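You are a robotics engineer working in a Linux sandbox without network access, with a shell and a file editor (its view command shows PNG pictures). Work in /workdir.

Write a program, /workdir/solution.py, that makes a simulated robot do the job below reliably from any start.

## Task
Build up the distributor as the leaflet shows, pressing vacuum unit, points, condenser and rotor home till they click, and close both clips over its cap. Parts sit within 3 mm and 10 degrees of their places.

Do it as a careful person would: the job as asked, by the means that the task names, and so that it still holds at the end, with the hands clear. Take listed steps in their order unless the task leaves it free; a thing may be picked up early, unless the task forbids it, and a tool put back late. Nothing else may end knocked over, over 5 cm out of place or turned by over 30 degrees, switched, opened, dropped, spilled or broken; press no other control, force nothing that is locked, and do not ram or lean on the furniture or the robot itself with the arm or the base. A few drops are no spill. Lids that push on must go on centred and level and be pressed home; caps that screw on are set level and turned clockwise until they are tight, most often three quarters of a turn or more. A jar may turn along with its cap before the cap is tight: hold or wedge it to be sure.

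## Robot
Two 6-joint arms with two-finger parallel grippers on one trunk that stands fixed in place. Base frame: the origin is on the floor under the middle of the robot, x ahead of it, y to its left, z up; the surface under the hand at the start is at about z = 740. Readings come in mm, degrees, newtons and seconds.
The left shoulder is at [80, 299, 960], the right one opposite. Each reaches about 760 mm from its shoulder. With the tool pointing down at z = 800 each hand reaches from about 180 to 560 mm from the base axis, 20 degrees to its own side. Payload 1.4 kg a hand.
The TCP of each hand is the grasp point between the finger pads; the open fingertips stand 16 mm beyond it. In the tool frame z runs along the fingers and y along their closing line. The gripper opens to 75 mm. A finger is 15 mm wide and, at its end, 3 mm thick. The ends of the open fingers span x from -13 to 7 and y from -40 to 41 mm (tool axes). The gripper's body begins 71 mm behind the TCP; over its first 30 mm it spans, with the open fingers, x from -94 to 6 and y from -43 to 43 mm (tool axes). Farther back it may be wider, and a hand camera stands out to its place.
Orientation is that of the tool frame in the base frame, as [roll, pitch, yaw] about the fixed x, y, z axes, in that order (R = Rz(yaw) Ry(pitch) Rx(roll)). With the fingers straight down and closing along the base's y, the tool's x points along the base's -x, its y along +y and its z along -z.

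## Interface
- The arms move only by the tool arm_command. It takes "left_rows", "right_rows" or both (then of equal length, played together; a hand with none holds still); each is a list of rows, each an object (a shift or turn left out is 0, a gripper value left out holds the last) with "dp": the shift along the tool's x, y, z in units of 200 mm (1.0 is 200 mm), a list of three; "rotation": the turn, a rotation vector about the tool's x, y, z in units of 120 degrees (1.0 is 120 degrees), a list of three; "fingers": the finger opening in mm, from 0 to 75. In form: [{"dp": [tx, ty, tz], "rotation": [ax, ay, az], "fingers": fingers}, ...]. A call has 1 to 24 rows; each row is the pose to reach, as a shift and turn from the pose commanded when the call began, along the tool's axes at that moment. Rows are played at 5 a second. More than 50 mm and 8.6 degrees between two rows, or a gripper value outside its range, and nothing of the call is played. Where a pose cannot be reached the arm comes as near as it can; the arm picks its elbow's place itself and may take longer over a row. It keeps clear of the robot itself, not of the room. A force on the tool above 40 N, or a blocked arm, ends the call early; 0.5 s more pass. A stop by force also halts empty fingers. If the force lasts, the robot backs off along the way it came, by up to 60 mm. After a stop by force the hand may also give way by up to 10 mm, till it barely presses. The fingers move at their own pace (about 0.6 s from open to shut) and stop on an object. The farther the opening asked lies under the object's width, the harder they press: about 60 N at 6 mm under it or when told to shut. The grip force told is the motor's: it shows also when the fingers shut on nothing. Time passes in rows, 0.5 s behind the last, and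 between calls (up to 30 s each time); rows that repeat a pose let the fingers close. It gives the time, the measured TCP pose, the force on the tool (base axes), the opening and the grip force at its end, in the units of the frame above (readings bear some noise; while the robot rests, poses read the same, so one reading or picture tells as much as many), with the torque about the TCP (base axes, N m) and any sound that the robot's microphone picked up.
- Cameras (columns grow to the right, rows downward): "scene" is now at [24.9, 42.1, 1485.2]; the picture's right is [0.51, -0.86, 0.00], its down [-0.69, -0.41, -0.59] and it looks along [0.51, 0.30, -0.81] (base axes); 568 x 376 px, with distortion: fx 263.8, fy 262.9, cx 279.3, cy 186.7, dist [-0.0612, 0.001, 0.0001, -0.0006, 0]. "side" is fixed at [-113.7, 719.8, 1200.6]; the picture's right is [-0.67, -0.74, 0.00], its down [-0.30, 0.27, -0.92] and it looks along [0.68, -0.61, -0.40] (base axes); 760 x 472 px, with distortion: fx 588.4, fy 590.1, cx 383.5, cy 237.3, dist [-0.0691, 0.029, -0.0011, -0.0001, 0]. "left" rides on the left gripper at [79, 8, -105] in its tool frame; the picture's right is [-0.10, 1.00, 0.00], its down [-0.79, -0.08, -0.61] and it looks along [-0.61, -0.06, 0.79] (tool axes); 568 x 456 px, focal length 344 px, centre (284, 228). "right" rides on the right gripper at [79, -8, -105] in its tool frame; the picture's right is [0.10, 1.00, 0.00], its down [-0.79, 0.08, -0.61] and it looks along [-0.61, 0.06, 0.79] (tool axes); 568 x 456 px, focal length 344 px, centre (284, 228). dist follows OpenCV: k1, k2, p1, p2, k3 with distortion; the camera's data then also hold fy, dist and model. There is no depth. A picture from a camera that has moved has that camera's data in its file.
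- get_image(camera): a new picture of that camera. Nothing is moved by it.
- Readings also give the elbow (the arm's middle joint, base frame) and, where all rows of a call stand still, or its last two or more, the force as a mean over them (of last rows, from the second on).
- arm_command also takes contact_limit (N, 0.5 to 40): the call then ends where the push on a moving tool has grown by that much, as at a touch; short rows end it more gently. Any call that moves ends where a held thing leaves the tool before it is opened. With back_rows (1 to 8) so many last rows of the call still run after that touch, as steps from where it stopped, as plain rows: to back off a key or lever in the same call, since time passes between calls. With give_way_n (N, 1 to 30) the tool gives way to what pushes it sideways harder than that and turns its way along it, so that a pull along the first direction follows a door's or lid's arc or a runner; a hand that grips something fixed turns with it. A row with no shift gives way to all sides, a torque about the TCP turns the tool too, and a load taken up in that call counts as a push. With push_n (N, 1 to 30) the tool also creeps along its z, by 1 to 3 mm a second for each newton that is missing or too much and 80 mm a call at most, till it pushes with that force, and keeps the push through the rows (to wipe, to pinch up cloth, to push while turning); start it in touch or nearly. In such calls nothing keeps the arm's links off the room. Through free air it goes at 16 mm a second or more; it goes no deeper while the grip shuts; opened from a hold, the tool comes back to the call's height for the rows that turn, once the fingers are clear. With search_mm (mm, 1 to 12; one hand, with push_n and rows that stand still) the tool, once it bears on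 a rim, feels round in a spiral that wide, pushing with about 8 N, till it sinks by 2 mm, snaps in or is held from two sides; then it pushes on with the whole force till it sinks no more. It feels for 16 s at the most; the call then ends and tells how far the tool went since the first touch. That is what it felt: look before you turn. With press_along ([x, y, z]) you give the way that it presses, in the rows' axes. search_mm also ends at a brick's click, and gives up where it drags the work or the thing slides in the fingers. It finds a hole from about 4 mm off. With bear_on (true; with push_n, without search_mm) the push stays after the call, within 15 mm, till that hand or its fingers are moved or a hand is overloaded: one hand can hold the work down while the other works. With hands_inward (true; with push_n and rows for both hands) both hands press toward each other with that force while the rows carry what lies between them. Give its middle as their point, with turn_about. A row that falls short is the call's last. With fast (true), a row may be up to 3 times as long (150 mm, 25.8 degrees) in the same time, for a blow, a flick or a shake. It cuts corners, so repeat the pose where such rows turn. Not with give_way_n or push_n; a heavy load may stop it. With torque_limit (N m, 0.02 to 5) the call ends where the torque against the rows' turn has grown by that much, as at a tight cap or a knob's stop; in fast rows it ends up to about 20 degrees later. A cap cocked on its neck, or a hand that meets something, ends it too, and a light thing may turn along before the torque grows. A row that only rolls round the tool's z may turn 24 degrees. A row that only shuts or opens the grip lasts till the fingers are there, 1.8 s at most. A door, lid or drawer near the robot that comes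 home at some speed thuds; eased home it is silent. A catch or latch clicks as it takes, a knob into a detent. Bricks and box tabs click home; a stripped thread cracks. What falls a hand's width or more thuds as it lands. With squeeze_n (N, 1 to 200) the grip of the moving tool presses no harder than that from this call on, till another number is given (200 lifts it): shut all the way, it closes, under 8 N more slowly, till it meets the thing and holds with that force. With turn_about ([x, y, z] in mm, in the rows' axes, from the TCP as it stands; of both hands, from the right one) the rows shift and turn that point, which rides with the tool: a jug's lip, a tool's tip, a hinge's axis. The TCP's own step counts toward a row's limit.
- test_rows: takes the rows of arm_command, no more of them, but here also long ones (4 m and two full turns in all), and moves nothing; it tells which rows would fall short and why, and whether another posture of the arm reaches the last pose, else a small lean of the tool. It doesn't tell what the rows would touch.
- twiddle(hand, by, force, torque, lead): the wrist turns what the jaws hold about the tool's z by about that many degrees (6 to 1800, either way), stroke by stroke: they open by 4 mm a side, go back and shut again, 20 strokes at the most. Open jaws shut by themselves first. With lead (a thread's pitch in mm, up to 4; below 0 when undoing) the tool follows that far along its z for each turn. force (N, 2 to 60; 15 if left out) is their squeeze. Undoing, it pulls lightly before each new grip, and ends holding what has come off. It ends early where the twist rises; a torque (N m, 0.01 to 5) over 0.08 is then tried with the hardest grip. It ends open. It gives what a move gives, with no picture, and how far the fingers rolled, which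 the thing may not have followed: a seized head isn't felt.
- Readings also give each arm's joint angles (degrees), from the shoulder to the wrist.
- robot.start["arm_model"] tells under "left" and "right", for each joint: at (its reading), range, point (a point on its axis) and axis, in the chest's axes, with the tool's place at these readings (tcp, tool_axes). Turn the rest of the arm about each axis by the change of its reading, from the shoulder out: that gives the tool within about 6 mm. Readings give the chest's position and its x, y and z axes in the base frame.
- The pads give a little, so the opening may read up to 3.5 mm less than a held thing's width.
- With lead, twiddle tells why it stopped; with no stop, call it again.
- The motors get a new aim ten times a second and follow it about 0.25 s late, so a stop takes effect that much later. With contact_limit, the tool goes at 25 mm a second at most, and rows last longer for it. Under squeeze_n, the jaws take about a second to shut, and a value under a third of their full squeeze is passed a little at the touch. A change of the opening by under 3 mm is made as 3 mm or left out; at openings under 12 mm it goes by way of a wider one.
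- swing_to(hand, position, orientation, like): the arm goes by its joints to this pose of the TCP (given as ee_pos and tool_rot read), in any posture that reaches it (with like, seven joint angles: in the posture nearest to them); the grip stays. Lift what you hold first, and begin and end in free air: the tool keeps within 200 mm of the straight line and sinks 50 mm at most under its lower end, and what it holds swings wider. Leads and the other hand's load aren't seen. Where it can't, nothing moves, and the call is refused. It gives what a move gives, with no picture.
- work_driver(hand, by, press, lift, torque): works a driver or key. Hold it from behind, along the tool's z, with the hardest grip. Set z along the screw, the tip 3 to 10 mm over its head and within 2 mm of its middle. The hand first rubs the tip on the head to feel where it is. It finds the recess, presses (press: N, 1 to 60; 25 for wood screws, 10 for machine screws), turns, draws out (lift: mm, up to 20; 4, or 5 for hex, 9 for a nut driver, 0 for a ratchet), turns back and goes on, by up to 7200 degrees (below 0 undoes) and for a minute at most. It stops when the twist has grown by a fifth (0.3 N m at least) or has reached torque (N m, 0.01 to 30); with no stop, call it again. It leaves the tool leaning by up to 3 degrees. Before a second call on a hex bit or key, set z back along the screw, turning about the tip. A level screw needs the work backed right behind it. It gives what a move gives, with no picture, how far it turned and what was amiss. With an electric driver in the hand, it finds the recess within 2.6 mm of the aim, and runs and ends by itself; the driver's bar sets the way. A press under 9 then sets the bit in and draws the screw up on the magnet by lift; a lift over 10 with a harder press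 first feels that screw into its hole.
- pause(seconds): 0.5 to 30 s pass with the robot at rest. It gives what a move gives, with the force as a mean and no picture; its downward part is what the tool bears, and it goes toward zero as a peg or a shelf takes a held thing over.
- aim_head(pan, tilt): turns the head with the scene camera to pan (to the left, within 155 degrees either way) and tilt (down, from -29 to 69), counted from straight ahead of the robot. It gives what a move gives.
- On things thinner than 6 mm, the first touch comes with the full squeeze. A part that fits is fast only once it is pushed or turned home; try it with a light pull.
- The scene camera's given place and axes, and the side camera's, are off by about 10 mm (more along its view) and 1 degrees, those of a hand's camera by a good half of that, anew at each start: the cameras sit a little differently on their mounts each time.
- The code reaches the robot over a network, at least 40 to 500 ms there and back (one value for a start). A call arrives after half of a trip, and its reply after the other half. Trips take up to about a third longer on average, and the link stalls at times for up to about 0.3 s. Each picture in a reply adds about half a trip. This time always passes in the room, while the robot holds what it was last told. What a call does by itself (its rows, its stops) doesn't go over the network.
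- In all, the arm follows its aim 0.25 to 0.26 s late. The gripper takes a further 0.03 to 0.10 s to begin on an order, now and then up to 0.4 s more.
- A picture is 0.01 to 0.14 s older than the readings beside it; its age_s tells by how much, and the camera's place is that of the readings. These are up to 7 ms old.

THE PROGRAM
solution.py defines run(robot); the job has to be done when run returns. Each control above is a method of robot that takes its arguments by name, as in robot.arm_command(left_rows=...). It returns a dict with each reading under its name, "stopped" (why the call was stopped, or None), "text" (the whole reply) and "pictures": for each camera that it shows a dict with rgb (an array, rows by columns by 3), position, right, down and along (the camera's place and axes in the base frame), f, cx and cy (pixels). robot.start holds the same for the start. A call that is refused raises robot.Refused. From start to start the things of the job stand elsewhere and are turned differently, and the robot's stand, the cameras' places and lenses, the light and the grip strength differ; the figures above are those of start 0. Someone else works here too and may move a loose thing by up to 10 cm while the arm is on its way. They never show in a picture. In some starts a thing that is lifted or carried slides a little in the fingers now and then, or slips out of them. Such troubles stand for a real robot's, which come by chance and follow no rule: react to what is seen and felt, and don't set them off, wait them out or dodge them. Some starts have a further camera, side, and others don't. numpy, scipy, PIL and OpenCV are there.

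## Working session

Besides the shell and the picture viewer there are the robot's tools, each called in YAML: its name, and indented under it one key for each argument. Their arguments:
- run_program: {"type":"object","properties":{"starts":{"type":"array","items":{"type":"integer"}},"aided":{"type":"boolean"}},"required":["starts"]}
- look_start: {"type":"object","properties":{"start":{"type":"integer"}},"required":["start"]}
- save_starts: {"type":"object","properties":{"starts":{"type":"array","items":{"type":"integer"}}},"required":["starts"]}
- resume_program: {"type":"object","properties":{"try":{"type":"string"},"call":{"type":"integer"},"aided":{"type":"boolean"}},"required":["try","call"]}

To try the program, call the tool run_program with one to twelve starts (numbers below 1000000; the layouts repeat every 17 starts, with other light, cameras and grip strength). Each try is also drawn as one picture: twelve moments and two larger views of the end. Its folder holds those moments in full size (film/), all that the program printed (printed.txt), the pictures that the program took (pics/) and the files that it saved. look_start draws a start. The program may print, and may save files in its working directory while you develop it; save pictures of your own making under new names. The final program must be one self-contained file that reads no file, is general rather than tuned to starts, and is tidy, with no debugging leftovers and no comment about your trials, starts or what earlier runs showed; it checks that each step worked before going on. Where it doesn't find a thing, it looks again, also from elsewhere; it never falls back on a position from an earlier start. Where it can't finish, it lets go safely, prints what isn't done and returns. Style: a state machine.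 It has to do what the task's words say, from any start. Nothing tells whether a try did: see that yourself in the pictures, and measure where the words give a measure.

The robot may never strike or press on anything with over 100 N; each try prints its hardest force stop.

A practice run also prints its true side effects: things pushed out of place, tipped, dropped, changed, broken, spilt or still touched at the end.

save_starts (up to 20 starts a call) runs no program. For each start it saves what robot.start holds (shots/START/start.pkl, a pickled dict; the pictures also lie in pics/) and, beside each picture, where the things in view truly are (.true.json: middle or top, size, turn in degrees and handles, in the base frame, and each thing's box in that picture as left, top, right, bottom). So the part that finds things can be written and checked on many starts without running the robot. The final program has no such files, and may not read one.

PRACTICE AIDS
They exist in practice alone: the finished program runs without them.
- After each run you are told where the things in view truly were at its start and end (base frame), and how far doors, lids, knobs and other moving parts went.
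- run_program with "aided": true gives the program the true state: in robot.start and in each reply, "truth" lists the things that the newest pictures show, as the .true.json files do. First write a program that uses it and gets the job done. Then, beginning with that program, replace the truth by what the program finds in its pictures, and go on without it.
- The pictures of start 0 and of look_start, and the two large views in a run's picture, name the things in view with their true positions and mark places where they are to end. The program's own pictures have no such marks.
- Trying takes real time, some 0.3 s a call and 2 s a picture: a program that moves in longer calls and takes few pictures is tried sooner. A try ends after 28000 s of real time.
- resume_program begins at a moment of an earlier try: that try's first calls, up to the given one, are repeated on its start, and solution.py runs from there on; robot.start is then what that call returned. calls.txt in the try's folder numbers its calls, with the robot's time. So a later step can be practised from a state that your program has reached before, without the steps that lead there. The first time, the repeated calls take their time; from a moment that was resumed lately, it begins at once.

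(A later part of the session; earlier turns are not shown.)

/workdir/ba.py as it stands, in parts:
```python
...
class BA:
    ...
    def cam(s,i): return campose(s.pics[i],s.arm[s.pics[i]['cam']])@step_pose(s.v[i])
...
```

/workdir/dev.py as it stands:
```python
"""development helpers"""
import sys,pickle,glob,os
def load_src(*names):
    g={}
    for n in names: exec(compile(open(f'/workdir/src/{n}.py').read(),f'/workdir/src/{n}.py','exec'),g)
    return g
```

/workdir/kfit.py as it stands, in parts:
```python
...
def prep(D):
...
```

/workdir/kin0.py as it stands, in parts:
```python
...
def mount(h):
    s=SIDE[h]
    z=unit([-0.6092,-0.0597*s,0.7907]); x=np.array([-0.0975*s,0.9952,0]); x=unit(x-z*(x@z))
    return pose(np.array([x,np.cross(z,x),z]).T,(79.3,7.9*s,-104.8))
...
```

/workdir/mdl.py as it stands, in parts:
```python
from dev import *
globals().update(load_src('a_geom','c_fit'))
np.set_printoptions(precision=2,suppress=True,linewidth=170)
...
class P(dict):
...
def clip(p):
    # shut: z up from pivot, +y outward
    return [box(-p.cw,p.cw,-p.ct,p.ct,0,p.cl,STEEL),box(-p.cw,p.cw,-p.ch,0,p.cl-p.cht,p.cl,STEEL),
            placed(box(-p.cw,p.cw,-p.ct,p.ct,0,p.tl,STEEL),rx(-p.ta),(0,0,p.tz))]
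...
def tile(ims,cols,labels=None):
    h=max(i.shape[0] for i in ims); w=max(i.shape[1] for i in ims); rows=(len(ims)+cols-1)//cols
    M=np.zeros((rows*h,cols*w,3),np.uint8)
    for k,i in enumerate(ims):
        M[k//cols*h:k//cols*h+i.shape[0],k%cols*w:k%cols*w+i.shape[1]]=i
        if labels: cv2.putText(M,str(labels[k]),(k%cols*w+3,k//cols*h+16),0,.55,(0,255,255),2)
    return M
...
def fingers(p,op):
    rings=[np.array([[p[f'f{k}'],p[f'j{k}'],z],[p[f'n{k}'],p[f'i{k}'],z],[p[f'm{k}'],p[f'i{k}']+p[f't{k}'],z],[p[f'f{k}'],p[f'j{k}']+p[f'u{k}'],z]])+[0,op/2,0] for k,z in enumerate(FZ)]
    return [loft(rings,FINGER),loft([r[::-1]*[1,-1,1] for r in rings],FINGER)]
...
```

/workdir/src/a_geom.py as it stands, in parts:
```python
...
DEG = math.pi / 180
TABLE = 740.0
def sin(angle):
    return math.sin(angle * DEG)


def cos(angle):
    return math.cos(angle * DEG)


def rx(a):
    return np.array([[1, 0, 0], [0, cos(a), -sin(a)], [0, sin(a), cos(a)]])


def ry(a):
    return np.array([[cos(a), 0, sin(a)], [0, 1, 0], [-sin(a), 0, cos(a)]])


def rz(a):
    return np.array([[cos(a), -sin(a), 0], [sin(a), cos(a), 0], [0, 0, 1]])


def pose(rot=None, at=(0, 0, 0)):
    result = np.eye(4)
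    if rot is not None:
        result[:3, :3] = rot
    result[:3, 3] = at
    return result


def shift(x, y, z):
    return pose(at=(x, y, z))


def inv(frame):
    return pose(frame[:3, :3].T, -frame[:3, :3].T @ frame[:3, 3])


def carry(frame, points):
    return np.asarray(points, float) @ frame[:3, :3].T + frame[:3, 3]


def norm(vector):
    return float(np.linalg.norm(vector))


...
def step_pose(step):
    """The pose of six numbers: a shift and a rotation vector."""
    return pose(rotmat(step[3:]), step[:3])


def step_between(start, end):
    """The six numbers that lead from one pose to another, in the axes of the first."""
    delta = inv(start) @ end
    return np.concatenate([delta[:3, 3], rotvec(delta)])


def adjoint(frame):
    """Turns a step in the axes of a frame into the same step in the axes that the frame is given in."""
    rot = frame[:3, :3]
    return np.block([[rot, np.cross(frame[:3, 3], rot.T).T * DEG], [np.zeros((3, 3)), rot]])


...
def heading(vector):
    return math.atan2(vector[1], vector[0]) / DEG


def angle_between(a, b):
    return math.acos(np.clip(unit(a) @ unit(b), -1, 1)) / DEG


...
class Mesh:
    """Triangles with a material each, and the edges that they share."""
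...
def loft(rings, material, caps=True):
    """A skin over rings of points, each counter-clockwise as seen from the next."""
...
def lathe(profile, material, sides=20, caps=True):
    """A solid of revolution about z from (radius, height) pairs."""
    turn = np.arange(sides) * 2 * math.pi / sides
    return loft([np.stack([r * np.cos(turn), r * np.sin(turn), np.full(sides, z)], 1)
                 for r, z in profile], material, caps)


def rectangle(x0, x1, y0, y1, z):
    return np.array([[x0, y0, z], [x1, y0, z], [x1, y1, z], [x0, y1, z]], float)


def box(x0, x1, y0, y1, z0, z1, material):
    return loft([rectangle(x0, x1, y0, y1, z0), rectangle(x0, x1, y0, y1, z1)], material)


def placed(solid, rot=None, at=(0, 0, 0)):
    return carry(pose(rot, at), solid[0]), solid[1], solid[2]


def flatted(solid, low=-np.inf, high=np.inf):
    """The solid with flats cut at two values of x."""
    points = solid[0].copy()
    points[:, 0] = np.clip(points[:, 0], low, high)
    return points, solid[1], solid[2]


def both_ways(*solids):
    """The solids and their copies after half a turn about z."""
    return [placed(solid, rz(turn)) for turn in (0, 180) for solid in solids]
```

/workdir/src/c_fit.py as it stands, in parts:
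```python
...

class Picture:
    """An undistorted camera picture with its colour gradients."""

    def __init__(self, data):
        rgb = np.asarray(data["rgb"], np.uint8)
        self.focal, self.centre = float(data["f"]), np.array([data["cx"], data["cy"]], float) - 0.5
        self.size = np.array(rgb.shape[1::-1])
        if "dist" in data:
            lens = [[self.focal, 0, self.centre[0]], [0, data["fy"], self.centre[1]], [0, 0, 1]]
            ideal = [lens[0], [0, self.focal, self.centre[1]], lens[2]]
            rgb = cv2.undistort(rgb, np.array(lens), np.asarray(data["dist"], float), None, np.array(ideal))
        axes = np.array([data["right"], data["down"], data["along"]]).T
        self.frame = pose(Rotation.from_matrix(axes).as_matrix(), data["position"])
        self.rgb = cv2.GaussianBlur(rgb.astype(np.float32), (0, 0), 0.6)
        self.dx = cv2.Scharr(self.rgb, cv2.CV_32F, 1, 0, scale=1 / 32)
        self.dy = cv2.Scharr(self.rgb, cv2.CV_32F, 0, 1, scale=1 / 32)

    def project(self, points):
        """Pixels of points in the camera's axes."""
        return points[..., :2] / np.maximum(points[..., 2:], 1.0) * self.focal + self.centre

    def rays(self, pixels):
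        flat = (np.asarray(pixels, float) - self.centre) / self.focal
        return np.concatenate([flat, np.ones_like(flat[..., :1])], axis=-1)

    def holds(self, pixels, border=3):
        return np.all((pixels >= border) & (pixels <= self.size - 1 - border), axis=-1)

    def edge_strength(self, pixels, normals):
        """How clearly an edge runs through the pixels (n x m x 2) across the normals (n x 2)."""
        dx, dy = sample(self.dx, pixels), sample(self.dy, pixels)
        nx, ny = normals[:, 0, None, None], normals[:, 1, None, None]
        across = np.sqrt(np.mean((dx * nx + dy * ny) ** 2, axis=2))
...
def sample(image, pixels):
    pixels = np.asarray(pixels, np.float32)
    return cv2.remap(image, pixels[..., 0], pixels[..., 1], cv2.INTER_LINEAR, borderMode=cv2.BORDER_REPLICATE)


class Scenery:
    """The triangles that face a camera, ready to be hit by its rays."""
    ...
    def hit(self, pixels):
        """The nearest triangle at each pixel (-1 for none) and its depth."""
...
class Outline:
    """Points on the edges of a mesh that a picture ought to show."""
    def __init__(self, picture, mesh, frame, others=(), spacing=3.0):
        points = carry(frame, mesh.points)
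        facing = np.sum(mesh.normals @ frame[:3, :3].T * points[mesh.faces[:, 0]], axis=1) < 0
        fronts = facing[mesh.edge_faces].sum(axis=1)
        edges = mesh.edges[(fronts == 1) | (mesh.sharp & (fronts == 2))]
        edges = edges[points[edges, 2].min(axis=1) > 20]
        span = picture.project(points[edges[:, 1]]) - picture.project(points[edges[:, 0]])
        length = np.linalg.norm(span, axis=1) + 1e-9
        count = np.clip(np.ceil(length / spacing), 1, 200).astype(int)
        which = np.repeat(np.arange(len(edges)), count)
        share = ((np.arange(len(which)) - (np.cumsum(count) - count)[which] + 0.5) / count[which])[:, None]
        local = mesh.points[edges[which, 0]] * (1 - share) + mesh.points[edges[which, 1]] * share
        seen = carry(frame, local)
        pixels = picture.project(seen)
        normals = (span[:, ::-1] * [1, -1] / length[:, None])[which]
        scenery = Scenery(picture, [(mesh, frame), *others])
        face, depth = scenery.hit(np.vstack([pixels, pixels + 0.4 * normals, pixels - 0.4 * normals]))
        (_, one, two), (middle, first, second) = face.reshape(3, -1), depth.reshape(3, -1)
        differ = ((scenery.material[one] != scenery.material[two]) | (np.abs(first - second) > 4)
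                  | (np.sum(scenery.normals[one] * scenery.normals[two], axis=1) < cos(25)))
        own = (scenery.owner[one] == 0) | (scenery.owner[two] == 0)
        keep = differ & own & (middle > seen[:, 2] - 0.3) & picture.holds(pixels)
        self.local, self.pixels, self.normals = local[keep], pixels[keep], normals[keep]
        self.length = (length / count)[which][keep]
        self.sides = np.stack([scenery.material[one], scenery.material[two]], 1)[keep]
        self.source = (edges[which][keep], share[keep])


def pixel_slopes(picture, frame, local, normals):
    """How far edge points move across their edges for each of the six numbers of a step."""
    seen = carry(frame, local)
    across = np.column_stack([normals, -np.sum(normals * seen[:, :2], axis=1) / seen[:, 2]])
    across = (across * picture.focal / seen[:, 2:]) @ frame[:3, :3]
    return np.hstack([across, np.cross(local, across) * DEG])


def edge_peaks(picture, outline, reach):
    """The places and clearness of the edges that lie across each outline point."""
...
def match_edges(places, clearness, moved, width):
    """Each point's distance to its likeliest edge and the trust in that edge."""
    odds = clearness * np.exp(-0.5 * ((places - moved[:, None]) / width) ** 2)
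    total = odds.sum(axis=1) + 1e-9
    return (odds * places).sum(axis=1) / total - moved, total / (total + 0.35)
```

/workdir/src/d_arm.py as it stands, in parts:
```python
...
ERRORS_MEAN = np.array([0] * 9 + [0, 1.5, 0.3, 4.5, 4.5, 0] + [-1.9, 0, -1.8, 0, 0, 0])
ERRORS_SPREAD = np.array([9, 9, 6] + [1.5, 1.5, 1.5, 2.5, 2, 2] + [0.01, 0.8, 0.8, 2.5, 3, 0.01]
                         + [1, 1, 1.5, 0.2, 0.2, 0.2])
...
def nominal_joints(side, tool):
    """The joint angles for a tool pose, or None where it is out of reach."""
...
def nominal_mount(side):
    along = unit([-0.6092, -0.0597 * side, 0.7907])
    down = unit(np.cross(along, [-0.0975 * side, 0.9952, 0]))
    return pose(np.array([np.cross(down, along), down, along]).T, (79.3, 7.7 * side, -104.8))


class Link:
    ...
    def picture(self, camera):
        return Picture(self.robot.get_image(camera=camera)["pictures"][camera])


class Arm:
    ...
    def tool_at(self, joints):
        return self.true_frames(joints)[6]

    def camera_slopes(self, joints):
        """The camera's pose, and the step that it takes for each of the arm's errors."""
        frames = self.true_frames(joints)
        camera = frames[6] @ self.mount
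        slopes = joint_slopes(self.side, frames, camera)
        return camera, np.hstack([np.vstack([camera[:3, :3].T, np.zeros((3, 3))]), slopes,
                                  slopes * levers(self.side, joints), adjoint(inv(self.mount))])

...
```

```bash
cd /workdir && cat > src/b_models.py <<'E'
# ----------------------------------------------------------------------------------------------
# The things of the job. The housing's origin is on the bench under its bowl; its vacuum socket
# opens toward -x and its clips stand at +y and -y.
# ----------------------------------------------------------------------------------------------

BENCH, ALLOY, BLUE, STEEL, DARK, BRASS, RED, ORANGE, MAROON, BLACK, BEECH, PAPER = range(12)

CLIP_PIVOT = (0, 56.2, 66)
CLIP_OPEN = 75
FINGER_Z = np.array([-71, -62, -50, -35, -20, -8, 2, 10, 16])
FINGER_FAR = np.array([-94, -92, -64.6, -48.8, -35.8, -24.9, -15.3, -8.2, -2.8])
FINGER_NEAR = 7.8
FINGER_THICK = np.array([24, 24, 22.4, 16.7, 10.5, 7.2, 5, 3.8, 2.2])


def housing_solids():
    flat = np.radians(np.linspace(-35.7, 35.7, 9))
    bowl = [(14, 58), (14, 68), (46.1, 68), (46.1, 84), (43, 84), (41.6, 82.6), (41.6, 74), (7.8, 74),
            (6.2, 72.4), (6.2, 44)]
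    socket = [(10.8, 20), (10.8, 43.5), (6.2, 43.5), (6.1, 43.4), (6.1, 29.5)]
    return [box(-48, 48, -62, 62, 0, 7.6, BLUE), box(-21, 21, -23.4, 23.4, 7.6, 33, BLUE),
            lathe(bowl, [ALLOY] * 8 + [BLACK], 48), placed(lathe(socket, [ALLOY] * 3 + [BLACK]), ry(-90), (0, 0, 54)),
            loft([np.stack([41.6 * np.cos(flat), 41.6 * np.sin(flat), 0 * flat + z], 1) for z in (74, 81.4)], ALLOY),
            *both_ways(box(45.75, 49.7, -10.9, 10.9, 70, 82.4, ALLOY), box(7, 9, 44, 60, 60.4, 69.2, ALLOY),
                       box(-9, -7, 44, 60, 60.4, 69.2, ALLOY),
                       *[placed(lathe([(4.9, 7.6), (4.9, 8.6)], STEEL, 14), at=(35.6, y, 0)) for y in (-50.2, 50.2)])]


def clip_solids():
    return [box(-5.9, 5.9, -0.7, 0.7, 0, 34.6, STEEL), box(-5.9, 5.9, -6.4, 0, 32.4, 34.6, STEEL),
            placed(box(-5.9, 5.9, -0.7, 0.7, 0, 13, STEEL), rx(-40), (0, 0, 36))]


def vacuum_solids():
    profile = [(1.9, -62.6), (3.7, -57), (3, -57), (3, -49.6), (16.5, -48), (21.4, -43.8), (21.4, -38.4),
               (22.8, -38.4), (22.8, -35.3), (21.4, -35.3), (21.4, -29.3), (18.3, -26.4), (9.9, -24.9),
               (9.9, -12.7), (5.9, -12.7), (5.9, 0)]
    return [placed(lathe(profile, [BRASS] * 14 + [STEEL], 28), ry(90))]


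def plate_solids():
    def pocket(y, a, b):
        return loft([rectangle(-a - wall, a + wall, y - b - wall, y + b + wall, z)
                     for wall, z in ((1.1, 4), (1.1, 8.4), (0, 7.3), (0, 4))], STEEL, caps=False)

    return [flatted(lathe([(7.5, 0), (41, 0), (41, 4), (7.5, 4)], STEEL, 48, caps=False), high=33),
            lathe([(11.6, 4), (11.6, 18), (7.5, 18), (6.3, 16.5), (6.3, 0)], BRASS, 24, caps=False),
            pocket(25.5, 14.75, 7.75), pocket(-25.5, 12.7, 8.65),
            *[placed(lathe([(3, 4), (3, 5.1)], STEEL, 12), at=(x, 0, 0)) for x in (-32.1, 25.1)]]


def points_solids():
    return [box(-14, 14, -7, 7, 0, 3.2, STEEL), box(-13.9, -3.2, -6.7, 6.7, 3.2, 16.7, RED),
            box(11.1, 14, -6.9, 6.9, 3.2, 16.8, STEEL)]


def condenser_solids():
    half = [(4.7, 12), (4.7, 11), (7.1, 11), (7.9, 10.2), (7.9, 3.85), (8.1, 3.85)]
    can = lathe([(r, -z) for r, z in half] + half[::-1], [BLACK] + [STEEL] * 3 + [BLUE] * 3 + [STEEL] * 3 + [BLACK])
    return [box(-12, 12, -8, 8, 0, 1.7, STEEL), placed(can, ry(90), (0, 0, 8.8)),
            box(-3.9, 3.9, -8.2, 8.2, 1.7, 7.5, STEEL)]


def shaft_solids():
    stem = [(5.9, 6.3), (5.9, 59), (9.75, 59), (9.75, 69), (35, 69), (35, 72), (12.6, 72), (12.6, 76.9),
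            (5.8, 76.9), (5.8, 84.3), (4.6, 84.3), (4.6, 92.5), (3.2, 94)]
    return [flatted(lathe([(5.9, 0), (5.9, 6.3)], STEEL), -2.05, 2.05),
            lathe(stem, [STEEL] * 3 + [DARK] * 3 + [STEEL] * 6, 32),
            *both_ways(placed(lathe([(2.2, 72), (2.2, 81.7), (0.7, 83.3)], STEEL, 10), at=(0, 22, 0)),
                       placed(lathe([(1.65, 72), (1.65, 77)], STEEL, 8), at=(31.3, -10.7, 0)))]


def weight_solids():
    def section(inner, outer):
        return np.array([[*inner, 0], [*inner, 8.5], [*outer, 8.5], [*outer, 0]])

    nose = [section((22 - 7.65 * cos(a), -7.65 * sin(a)), (22 + 7.65 * cos(a), -7.65 * sin(a))) for a in (80, 60, 40, 20)]
    body = [section((14.3 * cos(a), 14.3 * sin(a)), (29.6 * cos(a), 29.6 * sin(a))) for a in np.linspace(0, 95, 13)]
    return [loft(nose + body, DARK), placed(lathe([(2.7, -0.05), (2.7, 8.55)], BLACK, 12), at=(22, 0, 0))]


def rotor_solids():
    return [lathe([(12, 0), (12, 16.7)], ORANGE, 28), box(0, 27.6, -6.7, 6.7, 9.9, 16.7, ORANGE),
            box(-3.3, 30.5, -3.4, 3.4, 16.7, 17.9, BRASS)]


def cap_solids():
    def tower(radius, low, top):
        return lathe([(radius, low), (radius, top), (3.2, top), (3.2, top - 8)], [MAROON, MAROON, BLACK], 16)

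    wall = [(50.5, 0), (50.5, 6.2), (47.6, 10.7), (44.2, 64.5), (39, 67.7), (22, 70), (8, 72)]
    return [lathe(wall, MAROON, 48), tower(8.6, 70, 99.7), *both_ways(box(-7.8, 7.8, 44, 53, 13.3, 21, MAROON)),
            *[placed(tower(6, 64.5, 81.6), at=rz(60 * k) @ [33, 0, 0]) for k in range(6)]]


def block_solids():
    return [box(-22, 22, -22, 22, 0, 40, BEECH), lathe([(7, 35), (7, 40.05)], BLACK, 16)]


def leaflet_solids():
    return [placed(box(0, 2, -210, 210, 0, 265, PAPER), ry(27))]


def hand_mesh(opening):
    inner = opening / 2 + np.array([2, 2, 1.5, 1, 0.5, 0, 0, 0, 0])
    back = opening / 2 + np.array([2, 2, 3, 2.3, 1.5, 0.7, 0, 0, 0])
    edge = [8, 8, 8, 7, 6, 5, 4, 3, 1.5]
    rings = [np.array([[FINGER_FAR[k], back[k], z], [6.4, inner[k], z], [FINGER_NEAR, inner[k] + FINGER_THICK[k], z],
                       [FINGER_FAR[k], back[k] + edge[k], z]]) for k, z in enumerate(FINGER_Z)]
    return Mesh(loft(rings, BLACK), loft([ring[::-1] * [1, -1, 1] for ring in rings], BLACK),
                box(-94, 8, -70, 70, -90, -58, BLACK))


class Kind:
    """A kind of thing: its shape and the ways in which it can lie on the bench."""

    def __init__(self, name, solids, key, rests=(np.eye(3),), period=360, axis=None):
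        self.name, self.mesh, self.key, self.period, self.axis = name, Mesh(*solids), key, period, axis
        self.rests = [self.resting(rot) for rot in rests]

    def resting(self, rot):
        """The pose with this turn that has the thing's middle over the origin and its foot at z = 0."""
        x, y, _ = rot @ self.mesh.middle
        return pose(rot, (-x, -y, -(self.mesh.points @ rot[2]).min()))


LEVEL = np.eye(3)
HOUSING = Kind("housing", housing_solids(), BLUE)
CLIP = Kind("clip", clip_solids(), STEEL)
LEAFLET = Kind("leaflet", leaflet_solids(), PAPER)
BLOCK = Kind("block", block_solids(), BEECH, period=90)
VACUUM = Kind("vacuum unit", vacuum_solids(), BRASS, (LEVEL, ry(28), ry(-45)), axis=(1, 0, 0))
PLATE = Kind("plate", plate_solids(), STEEL)
POINTS = Kind("points", points_solids(), RED, (rx(90), rx(-90), LEVEL, rx(180), ry(90), ry(-90)))
CONDENSER = Kind("condenser", condenser_solids(), STEEL, (LEVEL, rx(90)), period=180)
SHAFT = Kind("shaft", shaft_solids(), DARK, (ry(65), LEVEL, ry(20), ry(40), ry(144)), period=180, axis=(0, 0, 1))
WEIGHT = Kind("weight", weight_solids(), DARK, (LEVEL, rx(180)))
ROTOR = Kind("rotor", rotor_solids(), ORANGE, (LEVEL, rx(180), rx(90), rx(-90)))
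CAP = Kind("cap", cap_solids(), MAROON, period=180)
E
cat ba.py | head -70; python3 - <<'E'
from dev import *
g=load_src('a_geom','b_models')
for k,v in g.items():
    if type(v).__name__=='Kind': print(k,len(v.mesh.faces),len(v.mesh.edges),[round(r[2,3],1) for r in v.rests])
E
```

```text
"""global edge-based bundle adjustment (development only)"""
from mdl import *
from kfit import chain,torques,prep
from kin0 import SIDE,mount
def skew(v): return np.array([[0,-v[2],v[1]],[v[2],0,-v[0]],[-v[1],v[0],0]])
def adj(T):
    R=T[:3,:3]; A=np.zeros((6,6)); A[:3,:3]=R; A[3:,3:]=R; A[:3,3:]=skew(T[:3,3])@R*DEG; return A
NA=25
def campose(p,x):
    q=p['q']+x[:6]+x[12:18]*p['tau']+x[18:24]*p['dir']
    return chain(p['cam'],q)[-1]@mount(p['cam'])@step_pose(x[6:12])
class BA:
    def __init__(s,pics,objs,prm,free,arm,fing,sigv=(.3,.3,.3,.08,.08,.08),sigA=None):
        s.pics,s.objs,s.prm,s.free,s.arm,s.fing=pics,objs,prm,free,arm,fing
        s.p0={n:dict(p) for n,p in prm.items()}; s.v=np.zeros((len(pics),6)); s.sigv=np.array(sigv)
        s.sigA=np.array([3]*6+[5,5,5,.6,.6,.6]+[.3,.3,.3,.6,1,1]+[.3]*6+[3.]) if sigA is None else sigA
        s.P=[getpic(p) for p in pics]
    def cam(s,i): return campose(s.pics[i],s.arm[s.pics[i]['cam']])@step_pose(s.v[i])
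    def meshes(s,deriv=True):
        out={}
        for n,p in s.prm.items():
            b=MODELS[n][0]; m=Mesh(*b(p)); out[n]=m,np.array([(np.vstack([z[0] for z in b(P(p,**{f:p[f]+.01}))])-m.points)/.01 for f in s.free[n]]).reshape(-1,len(m.points),3)
        return out
    def outline(s,i,k,M,spacing=3):
        p=s.pics[i]; pic=s.P[i]; pic.focal=p['f']+s.arm[p['cam']][24]; Ci=inv(s.cam(i)); n,O=s.objs[k]; T=Ci@O
        c=carry(T,M[n][0].middle)
        if c[2]<60 or norm(c)>330 or not pic.holds(pic.project(c),-20): return None,T
        oth=[(M[n2][0],Ci@O2) for k2,(n2,O2) in s.objs.items() if k2!=k and angle_between(c,carry(Ci@O2,M[n2][0].middle))<35]+[s.fing[p['cam']]]
        return Outline(pic,M[n][0],T,oth,spacing),T
    def step(s,w,sigp=1.0,its=6):
        M=s.meshes(); ix={}; n=0
        for key,size in [(h,NA) for h in SIDE]+[(('o',k),6) for k in s.objs]+[(('d',m),len(s.free[m])) for m in s.prm]+[(i,6) for i in range(len(s.pics))]:
            ix[key]=np.arange(n,n+size); n+=size
        data=[]
        for i,p in enumerate(s.pics):
            h=p['cam']; C0=campose(p,s.arm[h]); Ja=np.array([step_between(C0,campose(p,s.arm[h]+.01*d))/.01 for d in np.eye(NA)]).T
            for k,(nm,O) in s.objs.items():
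                o,T=s.outline(i,k,M)
                if o is None or len(o.pixels)<20: continue
                pic=s.P[i]; pl,cl=edge_peaks(pic,o,max(2.5,2.5*w)); J=pixel_slopes(pic,T,o.local,o.normals); e,sh=o.source; dV=M[nm][1]
                K=np.einsum('knj,nj->nk',dV[:,e[:,0]]*(1-sh)+dV[:,e[:,1]]*sh,J[:,:3]); Jc=-J@adj(inv(T)); JA=Jc@Ja
                JA[:,24]=np.sum((o.pixels-pic.centre)*o.normals,1)/pic.focal
                data.append((np.r_[ix[h],ix['o',k],ix['d',nm],ix[i]],np.hstack([JA,J,K,Jc]),pl,cl,o.length,i,k))
        L=np.zeros((n,n)); g=np.zeros(n)
        for h in SIDE: L[ix[h],ix[h]]=1/s.sigA**2; g[ix[h]]=-s.arm[h]/s.sigA**2
        for m in s.prm: j=ix['d',m]; L[j,j]=1/sigp**2; g[j]=-np.array([s.prm[m][f]-s.p0[m][f] for f in s.free[m]])/sigp**2
        for i in range(len(s.pics)): L[ix[i],ix[i]]=1/s.sigv**2; g[ix[i]]=-s.v[i]/s.sigv**2
        for k,(nm,O) in s.objs.items():
            j=ix['o',k]; L[j,j]+=1e-3
            if nm in('shaft','vac'): continue
            ax=np.abs(O[2,:3]).argmax(); pts=M[nm][0].points; pt=M[nm][0].middle.copy(); pt[ax]=pts[:,ax].min() if O[2,ax]>0 else pts[:,ax].max()
            f=lambda T:np.r_[(carry(T,pt)[2]-740)/.05,T[:2,ax]/DEG/.05]; e=f(O); Jo=np.array([(f(O@step_pose(.01*d))-e)/.01 for d in np.eye(6)]).T
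            L[np.ix_(j,j)]+=Jo.T@Jo; g[j]-=Jo.T@e
        x=np.zeros(n)
        for it in range(its):
            A=L.copy(); b=g-L@x; sc={}; rr=[]
            for j,JJ,pl,cl,ln,i,k in data:
                r,tr=match_edges(pl,cl,JJ@x[j],w); W=tr*ln/(10*w*w); A[np.ix_(j,j)]+=JJ.T@(JJ*W[:,None]); b[j]+=JJ.T@(W*r); sc[i,k]=(tr*ln).sum()/ln.sum(); rr.append([(W*r*r).sum(),W.sum()])
            x+=np.linalg.solve(A,b)
        for h in SIDE: s.arm[h]=s.arm[h]+x[ix[h]]
        for k,(nm,O) in s.objs.items(): s.objs[k]=(nm,O@step_pose(x[ix['o',k]]))
        for m in s.prm:
            for f,d in zip(s.free[m],x[ix['d',m]]): s.prm[m][f]+=d
        for i in range(len(s.pics)): s.v[i]+=x[ix[i]]
        s.sc,s.A,s.ix=sc,A,ix; rr=np.sum(rr,0)
        print(f'w {w} score {np.mean(list(sc.values())):.3f} rms {np.sqrt(rr[0]/rr[1]):.3f} view rms',np.sqrt((s.v**2).mean(0)),flush=True)
    def report(s):
        sd=np.sqrt(np.diag(np.linalg.inv(s.A)))
        for h in SIDE:
            a=s.arm[h]; d=sd[s.ix[h]]
HOUSING 1488 1219 [np.float64(-0.0)]
CLIP 36 36 [np.float64(-0.0)]
LEAFLET 12 12 [np.float64(0.9)]
BLOCK 72 60 [np.float64(-0.0)]
VACUUM 892 756 [np.float64(22.8), np.float64(5.2), np.float64(46.1)]
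PLATE 616 393 [np.float64(-0.0)]
POINTS 36 36 [np.float64(7.0), np.float64(7.0), np.float64(-0.0), np.float64(16.8), np.float64(14.0), np.float64(14.0)]
CONDENSER 500 404 [np.float64(-0.0), np.float64(8.2)]
SHAFT 1064 826 [np.float64(2.7), np.float64(-0.0), np.float64(0.7), np.float64(1.3), np.float64(81.7)]
WEIGHT 176 138 [np.float64(0.0), np.float64(8.6)]
ROTOR 132 108 [np.float64(-0.0), np.float64(17.9), np.float64(12.0), np.float64(12.0)]
CAP 1560 1320 [np.float64(-0.0)]
```

```bash
cd /workdir && sed -i 's/ry(-45))/ry(-46))/; s/ry(144)/ry(145)/' src/b_models.py && python3 - <<'E'
s=open('src/c_fit.py').read()
s=s.replace('''class Picture:
    """An undistorted camera picture with its colour gradients."""

    def __init__(self, data):
        rgb = np.asarray(data["rgb"], np.uint8)
        self.focal, self.centre = float(data["f"]), np.array([data["cx"], data["cy"]], float) - 0.5
        self.size = np.array(rgb.shape[1::-1])
        if "dist" in data:
            lens = [[self.focal, 0, self.centre[0]], [0, data["fy"], self.centre[1]], [0, 0, 1]]
            ideal = [lens[0], [0, self.focal, self.centre[1]], lens[2]]
            rgb = cv2.undistort(rgb, np.array(lens), np.asarray(data["dist"], float), None, np.array(ideal))
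        axes''','''# Colours against the bench's wood, as logarithms: red over green, blue over green, brightness.
# Each row has a material, its share of that material, the mean and the spread.
SHADES = [
#SHADES
]
SHADE_LOW, SHADE_STEP, SHADE_COUNT = np.array([-0.8, -0.9, -2.8]), np.array([0.03, 0.035, 0.1]), (64, 64, 36)


def evidence_table():
    """For each colour and material: from -1 where the colour speaks against it to 1 where for it."""
    colours = SHADE_LOW + SHADE_STEP * np.indices(SHADE_COUNT).reshape(3, -1).T
    density = np.full((len(colours), PAPER + 1), 0.01)
    for material, share, *numbers in SHADES:
        mean, spread = np.reshape(numbers, (2, 3))
        density[:, material] += share / spread.prod() / (1 + np.sum(((colours - mean) / spread) ** 2, axis=1) / 8) ** 5.5
    odds = density / np.maximum(density[:, :1], density.max(axis=1, keepdims=True) / 12)
    odds[:, BENCH] = density[:, BENCH] / density[:, 1:].max(axis=1)
    return np.clip(np.log(odds) / 2, -1, 1).astype(np.float32)


EVIDENCE = evidence_table()


class Picture:
    """A hand camera's picture with its gradients and colours."""

    def __init__(self, data):
        rgb = np.asarray(data["rgb"], np.uint8)
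        self.focal, self.centre = float(data["f"]), np.array([data["cx"], data["cy"]], float) - 0.5
        self.size = np.array(rgb.shape[1::-1])
        axes''')
s=s.replace('''scale=1 / 32)

    def project''','''scale=1 / 32)
        self.shades = np.clip(np.rint((self.colours() - SHADE_LOW) / SHADE_STEP), 0, np.array(SHADE_COUNT) - 1)
        self.shades = np.ravel_multi_index(self.shades.astype(int).transpose(2, 0, 1), SHADE_COUNT)

    def colours(self):
        some = self.rgb[::4, ::4].reshape(-1, 3) + 1
        red, blue = some[:, 0] / some[:, 1], some[:, 2] / some[:, 1]
        wood = some[(red > 1.05) & (red < 1.45) & (blue > 0.5) & (blue < 0.88) & (some[:, 1] > 60)]
        usual = np.array([180, 150, 105])
        logs = np.log(self.rgb * (usual / np.median(np.vstack([wood, usual]), axis=0)) + 8) - np.log(usual + 8)
        return logs @ np.array([[1, 0, 1 / 3], [-1, -1, 1 / 3], [0, 1, 1 / 3]])

    def evidence(self, pixels, materials):
        """How much the colours at the pixels speak for the materials."""
        x, y = np.moveaxis(np.clip(np.rint(pixels), 0, self.size - 1).astype(int), -1, 0)
        return EVIDENCE[self.shades[y, x], materials]

    def project''')
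s=s.replace('''        self.source = (edges[which][keep], share[keep])
''','')
s+='''

class Painting:
    """The materials that a picture ought to show on a mesh, and the bench close round it."""

    def __init__(self, picture, mesh, frame, others=(), count=500):
        corners = picture.project(carry(frame, mesh.points))
        low, high = corners.min(axis=0), corners.max(axis=0)
        self.pace = max(math.sqrt(np.prod(high - low) / count), 1.0)
        grid = np.stack(np.meshgrid(*[np.arange(a - 2 * self.pace, b + 2 * self.pace, self.pace)
                                      for a, b in zip(low, high)]), axis=-1)
        pixels = grid.reshape(-1, 2)
        scenery = Scenery(picture, [(mesh, frame), *others])
        face = scenery.hit(pixels)[0]
        own, inside = scenery.owner[face] == 0, picture.holds(pixels, 0)
        near = cv2.dilate(own.reshape(grid.shape[:2]).astype(np.uint8), np.ones((5, 5), np.uint8)).ravel() > 0
        keep = inside & (own | (near & (face < 0)))
        self.pixels, self.own = pixels[keep], own[keep]
        self.materials = np.where(own, scenery.material[face], BENCH)[keep]
        self.shown = self.own.sum() * self.pace ** 2 / max(cv2.contourArea(cv2.convexHull(corners.astype(np.float32))), 1)

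    def agreement(self, picture, offsets=np.zeros((1, 2))):
        """How well the picture's colours agree, at most 1, with the painting moved by each offset."""
        weights = np.where(self.own, 0.65 / max(self.own.sum(), 1), 0.35 / max((~self.own).sum(), 1))
        return picture.evidence(self.pixels + offsets[:, None], self.materials) @ weights / max(weights.sum(), 0.1)


class Fit:
    """A mesh laid on a picture, starting from a guess in the camera's axes and its covariance."""

    def __init__(self, picture, mesh, guess, doubt, others=()):
        self.picture, self.mesh, self.guess, self.doubt, self.others = picture, mesh, guess, doubt, others
        self.frame, self.grip, self.support, self.colour, self.shown = guess, np.zeros((6, 6)), 0.0, -1.0, 0.0

    @property
    def score(self):
        return self.support + 0.5 * self.colour

    def slide(self):
        """Moves the mesh across the picture to where the colours agree best."""
        slopes = pixel_slopes(self.picture, self.frame, np.tile(self.mesh.middle, (2, 1)), np.eye(2))
        spread = slopes @ self.doubt @ slopes.T + 0.1 * np.eye(2)
        reach = np.minimum(3 * np.sqrt(np.diag(spread)), 70)
        painting = Painting(self.picture, self.mesh, self.frame, self.others)
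        best = np.zeros(2)
        for span in (reach, reach / 6):
            offsets = best + np.stack(np.meshgrid(*np.linspace(-span, span, 15).T), axis=-1).reshape(-1, 2)
            agreement = painting.agreement(self.picture, offsets)
            index = np.argmax(agreement - 0.004 * np.sum(offsets @ np.linalg.inv(spread) * offsets, axis=1))
            best, self.colour, self.shown = offsets[index], float(agreement[index]), painting.shown
        self.frame = self.frame @ step_pose(self.doubt @ slopes.T @ np.linalg.solve(spread, best))
        return self

    def outline(self):
        return Outline(self.picture, self.mesh, self.frame, self.others)

    def settle(self, widths=(2.5, 1.6, 1.1, 0.8)):
        """Draws the mesh's edges onto those of the picture. The grip tells how firmly they hold it."""
        prior = np.linalg.inv(self.doubt)
        for width in widths:
            outline = self.outline()
            if len(outline.pixels) < 8:
                self.support = 0.0
                return self
            places, clearness = edge_peaks(self.picture, outline, max(3, 2.5 * width))
            slopes = pixel_slopes(self.picture, self.frame, outline.local, outline.normals)
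            step, so_far = np.zeros(6), step_between(self.guess, self.frame)
            for _ in range(6):
                miss, trust = match_edges(places, clearness, slopes @ step, width)
                weighted = slopes.T * (trust * outline.length / (10 * width ** 2))
                self.grip = weighted @ slopes
                step += np.linalg.solve(self.grip + prior, weighted @ miss - prior @ (step + so_far))
            self.frame = self.frame @ step_pose(step)
            self.support = float(trust @ outline.length / outline.length.sum())
        painting = Painting(self.picture, self.mesh, self.frame, self.others)
        self.colour, self.shown = float(painting.agreement(self.picture)[0]), painting.shown
        return self


class FingerFit(Fit):
    """The fingers laid on the picture of their own camera, by their dark silhouette."""

    def outline(self):
        outline = Outline(self.picture, self.mesh, self.frame, spacing=4)
        keep = (outline.sides.min(axis=1) < 0) & (outline.local[:, 2] > -46)
        vars(outline).update({name: values[keep] for name, values in vars(outline).items()})
        return outline

    def slide(self):
        outline = self.outline()
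        outward = (np.where(outline.sides[:, :1] < 0, 2.5, -2.5) * outline.normals)[:, None]
        shifts = np.array(list(itertools.product(np.arange(-15, 15.1, 1.5), repeat=3)))
        pixels = self.picture.project(carry(self.frame, outline.local[:, None] + shifts))
        light = np.log(self.picture.rgb.mean(axis=2) + 8)
        contrast = np.clip(sample(light, pixels + outward) - sample(light, pixels - outward), -0.3, 0.5)
        self.frame = self.frame @ shift(*shifts[contrast.mean(axis=0).argmax()])
        return self
'''
open('src/c_fit.py','w').write(s)
E
cat > shade.py <<'E'
"""fit the colour rows from labelled samples and write them into src/c_fit.py"""
import numpy as np,re
NAMES='BENCH ALLOY BLUE STEEL DARK BRASS RED ORANGE MAROON BLACK BEECH PAPER'.split()
K=dict(BENCH=2,ALLOY=2,BLUE=2,STEEL=3,DARK=2,BRASS=3,RED=1,ORANGE=2,MAROON=2,BLACK=2,BEECH=2,PAPER=1)
def em(X,k,rng):
    best=None
    for rep in range(4):
        mu=X[rng.choice(len(X),k)]; sd=np.tile(X.std(0),(k,1)); w=np.ones(k)/k
        for it in range(60):
            d=(((X[:,None]-mu)/sd)**2).sum(2); p=w/sd.prod(1)/(1+d/8)**5.5; tot=p.sum(1,keepdims=True)+0.05; r=p/tot; u=11/(8+d)
            w=r.sum(0)/r.sum(); mu=(r*u).T@X/(r*u).sum(0)[:,None]
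            sd=np.sqrt(np.einsum('nk,nkj->kj',r*u,(X[:,None]-mu)**2)/r.sum(0)[:,None]); sd=np.maximum(sd,[.025,.035,.08])
        ll=np.log(tot).mean()
        if best is None or ll>best[0]: best=ll,w,mu,sd
    return best[1:]
def write(S,widen=1.1):
    rng=np.random.default_rng(0); rows=[]
    for m,n in enumerate(NAMES):
        X=np.vstack(S[m]); X=X[rng.permutation(len(X))[:6000]]
        w,mu,sd=em(X,K[n],rng)
        for k in np.argsort(-w): rows.append(f"    ({n}, {w[k]:.2f}, "+", ".join(f"{v:.2f}" for v in mu[k])+", "+", ".join(f"{v*widen:.3f}" for v in sd[k])+"),")
    s=open('/workdir/src/c_fit.py').read(); s=re.sub(r'SHADES = \[\n.*?\n\]','SHADES = [\n'+'\n'.join(rows)+'\n]',s,count=1,flags=re.S); open('/workdir/src/c_fit.py','w').write(s); print('\n'.join(rows))
E
sed -i 's/^#SHADES/    (BENCH, 1, 0, 0, 0, .1, .1, .1),/' src/c_fit.py
sed -i "s/load_src('a_geom','c_fit')/load_src('a_geom','b_models','c_fit')/" mdl.py
cat > t13.py <<'E'
from ba import *
import shade
G=load_src('a_geom','b_models','c_fit')
D=pickle.load(open('runs/006_start12/data.pkl','rb')); pics=prep(D)
objs,prm,arm,v=pickle.load(open('ba1.pkl','rb'))
b=BA(pics,objs,prm,{n:[] for n in prm},arm,None); b.v=v
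print({k:(n,O[:3,3]) for k,(n,O) in objs.items()})
KK=dict(house='HOUSING',plate='PLATE',vac='VACUUM',points='POINTS',cond='CONDENSER',shaft='SHAFT',weight='WEIGHT',rotor='ROTOR',cap='CAP',block='BLOCK')
fing={'left':inv(mount('left')@step_pose([2.9,-.8,3.7,-.8,-.25,-.4])),'right':inv(mount('right')@step_pose([-5.67,-8.66,2.4,.28,-.13,-.15]))}
hm=G['hand_mesh'](75); S={m:[] for m in range(12)}
for i,p in enumerate(pics):
    pic=b.P[i]; col=pic.colours(); Ci=inv(b.cam(i))
    for k,(n,O) in objs.items():
        m=G[KK[n]].mesh; c=carry(Ci@O,m.middle)
        if c[2]<60 or norm(c)>450 or not pic.holds(pic.project(c),5): continue
        oth=[(G[KK[n2]].mesh,Ci@O2) for k2,(n2,O2) in objs.items() if k2!=k and angle_between(c,carry(Ci@O2,G[KK[n2]].mesh.middle))<35]+[(hm,fing[p['cam']])]
        pt=Painting(pic,m,Ci@O,oth); u=np.clip(np.rint(pt.pixels),0,pic.size-1).astype(int); X=col[u[:,1],u[:,0]]
        for mt in np.unique(pt.materials): S[mt].append(X[pt.materials==mt])
S[10].append(np.random.normal([.08,-.15,-.3],[.04,.08,.25],(500,3))); S[11].append(np.random.normal([-.15,.3,.25],[.03,.04,.12],(500,3)))
shade.write(S)
E
python3 t13.py
```

```text
{'plate': ('plate', array([289.12, 264.61, 740.08])), 'vac': ('vac', array([342.3 , 126.07, 762.52])), 'cond': ('cond', array([568.3 , 227.06, 742.69])), 'shaft': ('shaft', array([327.77,   2.42, 742.37])), 'w1': ('weight', array([ 297.08, -263.4 ,  740.16])), 'w2': ('weight', array([ 318.44, -177.19,  740.15])), 'cap': ('cap', array([ 471.55, -306.28,  739.97])), 'points': ('points', array([543.01, -52.77, 746.56])), 'rotor': ('rotor', array([509.81, -72.55, 739.94])), 'house': ('house', array([419.91, -37.36, 739.93]))}
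    (BENCH, 0.66, -0.00, 0.02, -0.04, 0.028, 0.039, 0.121),
    (BENCH, 0.34, 0.04, -0.03, -0.34, 0.028, 0.039, 0.229),
    (ALLOY, 0.78, -0.12, 0.20, 0.01, 0.028, 0.039, 0.269),
    (ALLOY, 0.22, -0.01, 0.04, -0.33, 0.028, 0.046, 0.156),
    (BLUE, 0.58, -0.25, 0.42, -0.51, 0.032, 0.039, 0.285),
    (BLUE, 0.42, -0.25, 0.40, -0.70, 0.163, 0.182, 0.460),
    (STEEL, 0.52, -0.11, 0.21, -0.02, 0.028, 0.039, 0.317),
    (STEEL, 0.29, 0.04, -0.04, -0.45, 0.028, 0.039, 0.194),
    (STEEL, 0.19, -0.03, 0.09, -0.32, 0.028, 0.048, 0.304),
    (DARK, 0.58, -0.16, 0.26, -0.64, 0.030, 0.039, 0.316),
    (DARK, 0.42, -0.01, 0.06, -1.11, 0.054, 0.088, 0.398),
    (BRASS, 0.43, 0.13, -0.37, -0.55, 0.042, 0.058, 0.160),
    (BRASS, 0.35, 0.04, -0.21, -0.30, 0.043, 0.069, 0.167),
    (BRASS, 0.23, -0.05, -0.05, 0.12, 0.028, 0.077, 0.176),
    (RED, 1.00, 0.54, 0.04, -0.50, 0.190, 0.066, 0.313),
    (ORANGE, 0.60, 0.23, -0.14, -0.23, 0.113, 0.124, 0.198),
    (ORANGE, 0.40, 0.49, -0.32, -0.84, 0.047, 0.068, 0.153),
    (MAROON, 0.69, 0.26, -0.00, -1.07, 0.055, 0.078, 0.208),
    (MAROON, 0.31, 0.09, 0.13, -0.66, 0.083, 0.063, 0.311),
    (BLACK, 0.53, -0.14, 0.25, -1.37, 0.050, 0.053, 0.549),
    (BLACK, 0.47, 0.02, 0.03, -0.86, 0.044, 0.080, 0.481),
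    (BEECH, 0.67, 0.08, -0.15, -0.41, 0.040, 0.082, 0.199),
    (BEECH, 0.33, 0.07, -0.16, -0.09, 0.043, 0.085, 0.183),
    (PAPER, 1.00, -0.15, 0.30, 0.24, 0.030, 0.039, 0.121),
```

```bash
cd /workdir && cat > src/e_world.py <<'E'
# ----------------------------------------------------------------------------------------------
# The map: where things are and how the arms err, adjusted to everything seen so far
# ----------------------------------------------------------------------------------------------

VIEW_NOISE = np.array([0.35, 0.35, 0.35, 0.1, 0.1, 0.1])
FIT_NOISE = np.array([0.1, 0.1, 0.1, 0.15, 0.15, 0.15])
MOUNT_SPREAD = np.array([5, 5, 5, 0.6, 0.6, 0.6])


def doubt_about(frame, point, spread):
    """The covariance of a frame's step from spreads along and about the base's axes at a point."""
    turn = adjoint(inv(frame) @ pose(at=point)) * spread
    return turn @ turn.T


def resting_doubt(kind, frame, place, turn):
    """The covariance of a thing that lies on the bench somewhere near a frame."""
    height, tilt = (0.2, 0.15) if kind.axis is None else (2, 5)
    doubt = doubt_about(frame, carry(frame, kind.mesh.middle), [place, place, height, tilt, tilt, turn])
    if kind is SHAFT:
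        doubt[5, 5] += 15 ** 2
    return doubt


class Thing:
    """A thing at one place. Once it is moved, a new one stands for it."""

    def __init__(self, kind, frame, doubt=None):
        self.kind, self.frame = kind, frame
        self.anchor(np.eye(6) if doubt is None else doubt)

    def anchor(self, doubt):
        self.prior, self.doubt = self.frame, doubt

    @property
    def middle(self):
        return carry(self.frame, self.kind.mesh.middle)


class View:
    """A picture by an arm's camera, and the things that were measured in it."""

    def __init__(self, arm, picture):
        self.arm, self.picture, self.sightings, self.noise = arm, picture, [], np.zeros(6)
        joints = arm.joints
        taken = nominal_joints(arm.side, picture.frame @ inv(nominal_mount(arm.side)))
        self.joints = joints if taken is None or np.abs(taken - joints).max() > 0.5 else (joints + taken) / 2
        self.hand = hand_mesh(arm.opening)

    @property
    def camera(self):
        return self.arm.tool_at(self.joints) @ self.arm.mount @ step_pose(self.noise)


class World:
    def __init__(self, arms):
        self.arms, self.things, self.marks, self.views = arms, [], [], []
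        self.mounts = {arm: [] for arm in arms}
        self.covariance = np.diag(np.tile(ERRORS_SPREAD, 2) ** 2)

    def find(self, kind):
        return [thing for thing in self.things if thing.kind is kind]

    def columns(self, item):
        if item in self.arms:
            return 21 * self.arms.index(item) + np.arange(21)
        return 42 + 6 * self.marks.index(item) + np.arange(6)

    def adjust(self, rounds=1):
        """Improves the arms' errors and the places of the things by least squares."""
        for _ in range(rounds):
            size = 42 + 6 * len(self.marks)
            normal, pull, solved = np.zeros((size, size)), np.zeros(size), []
            for arm in self.arms:
                columns = self.columns(arm)
                normal[columns, columns] = 1 / ERRORS_SPREAD ** 2
                pull[columns] = (ERRORS_MEAN - arm.errors) / ERRORS_SPREAD ** 2
            for mark in self.marks:
                columns, trust = self.columns(mark), np.linalg.inv(mark.doubt)
                normal[np.ix_(columns, columns)] = trust
                pull[columns] = -trust @ step_between(mark.prior, mark.frame)
            for view in self.views:
                columns, slopes, miss, noise = self.equations(view)
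                trust = np.linalg.inv(np.eye(len(miss)) + noise @ noise.T)
                if view is not self.views[-1]:
                    trust /= 1 + miss @ trust @ miss / (6 * len(miss))
                normal[np.ix_(columns, columns)] += slopes.T @ trust @ slopes
                pull[columns] += slopes.T @ trust @ miss
                solved = columns, slopes, miss, noise.T @ trust
            self.covariance = np.linalg.inv(normal)
            step = self.covariance @ pull
            for arm in self.arms:
                arm.errors = arm.errors + step[self.columns(arm)]
            for mark in self.marks:
                mark.frame = mark.frame @ step_pose(step[self.columns(mark)])
            columns, slopes, miss, gain = solved
            self.views[-1].noise = VIEW_NOISE * (gain @ (miss - slopes @ step[columns]))

    def equations(self, view):
        camera, by_errors = view.arm.camera_slopes(view.joints)
        count = len(view.sightings)
        columns, slopes = [self.columns(view.arm)], np.zeros((6 * count, 21 + 6 * count))
        miss, noise = np.zeros(6 * count), np.zeros((6 * count, 6))
        for index, (mark, seen, weight) in enumerate(view.sightings):
            rows, expected = slice(6 * index, 6 * index + 6), inv(camera) @ mark.frame
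            by_camera = -weight @ adjoint(inv(expected))
            slopes[rows, :21], slopes[rows, 21 + 6 * index:27 + 6 * index] = by_camera @ by_errors, weight
            miss[rows], noise[rows] = weight @ step_between(expected, seen), by_camera * VIEW_NOISE
            columns.append(self.columns(mark))
        return np.concatenate(columns), slopes, miss, noise

    def record(self, view, thing, fit):
        """Adds what a fit tells to the map."""
        if thing not in self.marks:
            self.marks.append(thing)
        if view not in self.views:
            self.views.append(view)
        floor = np.diag(FIT_NOISE ** 2)
        grip = np.linalg.inv(np.linalg.inv(fit.grip + 1e-6 * np.eye(6)) + floor)
        if thing.kind is VACUUM:
            grip[3], grip[:, 3] = 0, 0
        values, vectors = np.linalg.eigh(grip)
        view.sightings.append((thing, fit.free_frame(), (vectors * np.sqrt(np.maximum(values, 0))).T))
        self.adjust(3 if len(self.views) < 14 else 1)

    def doubt(self, view, thing):
        """The covariance of a thing's pose as the view's camera has it."""
        camera, by_errors = view.arm.camera_slopes(view.joints)
        by_camera = -adjoint(inv(thing.frame) @ camera)
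        columns, slopes = self.columns(view.arm), by_camera @ by_errors
        doubt = by_camera * VIEW_NOISE ** 2 @ by_camera.T
        if thing in self.marks:
            columns, slopes = np.concatenate([columns, self.columns(thing)]), np.hstack([slopes, np.eye(6)])
        else:
            doubt += thing.doubt
        return doubt + slopes @ self.covariance[np.ix_(columns, columns)] @ slopes.T

    def screens(self, view, kind, frame, leave_out=None):
        """The hand and the things that may cover a thing in the view or stand behind it."""
        back = inv(view.camera)
        line = carry(back @ frame, kind.mesh.middle)
        bodies = [(view.hand, inv(view.arm.mount))]
        if view.arm.load not in (None, leave_out):
            bodies.append((view.arm.load.kind.mesh, inv(view.arm.mount) @ view.arm.load.frame))
        for other in self.things:
            middle = carry(back, other.middle)
            apart = angle_between(line, middle) * DEG
            if other is not leave_out and apart < 1.1 * (kind.mesh.radius / norm(line)
                                                         + other.kind.mesh.radius / norm(middle)):
                bodies.append((other.kind.mesh, back @ other.frame))
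        return bodies

    def fit(self, view, thing, slack=0.0):
        """A fit of the thing that starts where the view ought to show it, or None if it cannot."""
        frame = inv(view.camera) @ thing.frame
        middle = carry(frame, thing.kind.mesh.middle)
        if middle[2] < 50 or not view.picture.holds(view.picture.project(middle), -10):
            return None
        return Fit(view.picture, thing.kind.mesh, frame, 2 * self.doubt(view, thing) + slack,
                   self.screens(view, thing.kind, thing.frame, thing))

    def measure_mount(self, view):
        """Learns how the camera sits on the hand from where it shows the fingers."""
        arm, found = view.arm, self.mounts[view.arm]
        nominal = nominal_mount(arm.side)
        turn = adjoint(nominal) * MOUNT_SPREAD
        fit = FingerFit(view.picture, view.hand, inv(nominal), turn @ turn.T).slide().settle()
        if fit.support > 0.4:
            found.append(step_between(nominal, inv(fit.frame)))
            arm.mount = nominal @ step_pose(np.median(found, axis=0))

    def bench_pixels(self, view, points):
        """The pixels of points near the bench, and whether the view shows them free and near enough."""
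        back, picture = inv(view.camera), view.picture
        cover = np.zeros(picture.size[::-1], np.uint8)
        for mesh, frame in [(view.hand, inv(view.arm.mount))] + [(t.kind.mesh, back @ t.frame) for t in self.things]:
            corners = carry(frame, mesh.points)[mesh.faces]
            for triangle in np.rint(picture.project(corners[corners[:, :, 2].min(axis=1) > 5])).astype(np.int32):
                cv2.fillConvexPoly(cover, triangle, 1)
        seen = carry(back, points)
        pixels = picture.project(seen)
        free = sample(cv2.dilate(cover, np.ones((5, 5), np.uint8)), pixels) == 0
        return pixels, free & picture.holds(pixels) & (seen[..., 2] > 50) & (np.linalg.norm(seen, axis=-1) < 620)

    def spots(self, view, kind, grid, pixels, free):
        """The points of a grid over the bench where the colours hint at a kind of thing, best first."""
        size = kind.mesh.radius / norm(grid[1, 0] - grid[0, 0])
        hints = np.maximum(view.picture.evidence(pixels, kind.key), 0) * free
        hints = cv2.GaussianBlur(hints.astype(np.float32), (0, 0), 0.45 * size)
        peaks = (hints == cv2.dilate(hints, np.ones((2 * int(size) + 1,) * 2, np.uint8))) & (hints > 0.12)
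        return grid[peaks][np.argsort(-hints[peaks])][:4]

    def identify(self, view, kind, spot, rests, turns=None):
        """The thing of this kind that fits best at a spot, with its fit."""
        tries, camera = [], view.camera
        for rest in rests:
            height = carry(rest, kind.mesh.middle)[2] + TABLE
            x, y, _ = spot + (camera[:3, 3] - spot) * (height - spot[2]) / (camera[2, 3] - spot[2])
            for turn in turns or range(0, kind.period if rest[2, 2] > 0.99 else 360, 24):
                frame = pose(rz(turn), (x, y, TABLE)) @ rest
                thing = Thing(kind, frame, resting_doubt(kind, frame, 0.15 * kind.mesh.radius + 3, 10))
                fit = self.fit(view, thing)
                if fit:
                    tries.append((fit.slide().colour, thing, fit))
        tries = [(thing, fit.settle((3, 2, 1.3))) for colour, thing, fit in sorted(tries, key=lambda t: -t[0])[:4]
                 if colour > 0.2 and fit.shown > 0.3]
        if not tries:
            return None
        thing, fit = max(tries, key=lambda t: t[1].score)
        fit = self.best_turn(kind, fit)
        frame = camera @ fit.frame
        upright = thing.frame[:3, :3] @ rz(heading((thing.frame[:3, :3].T @ frame[:3, :3])[:, 0]) * (kind.axis is None and
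                                                                                                  thing.frame[2, 2] > 0.99))
        return thing, fit
E
```

```text
(no output)
```

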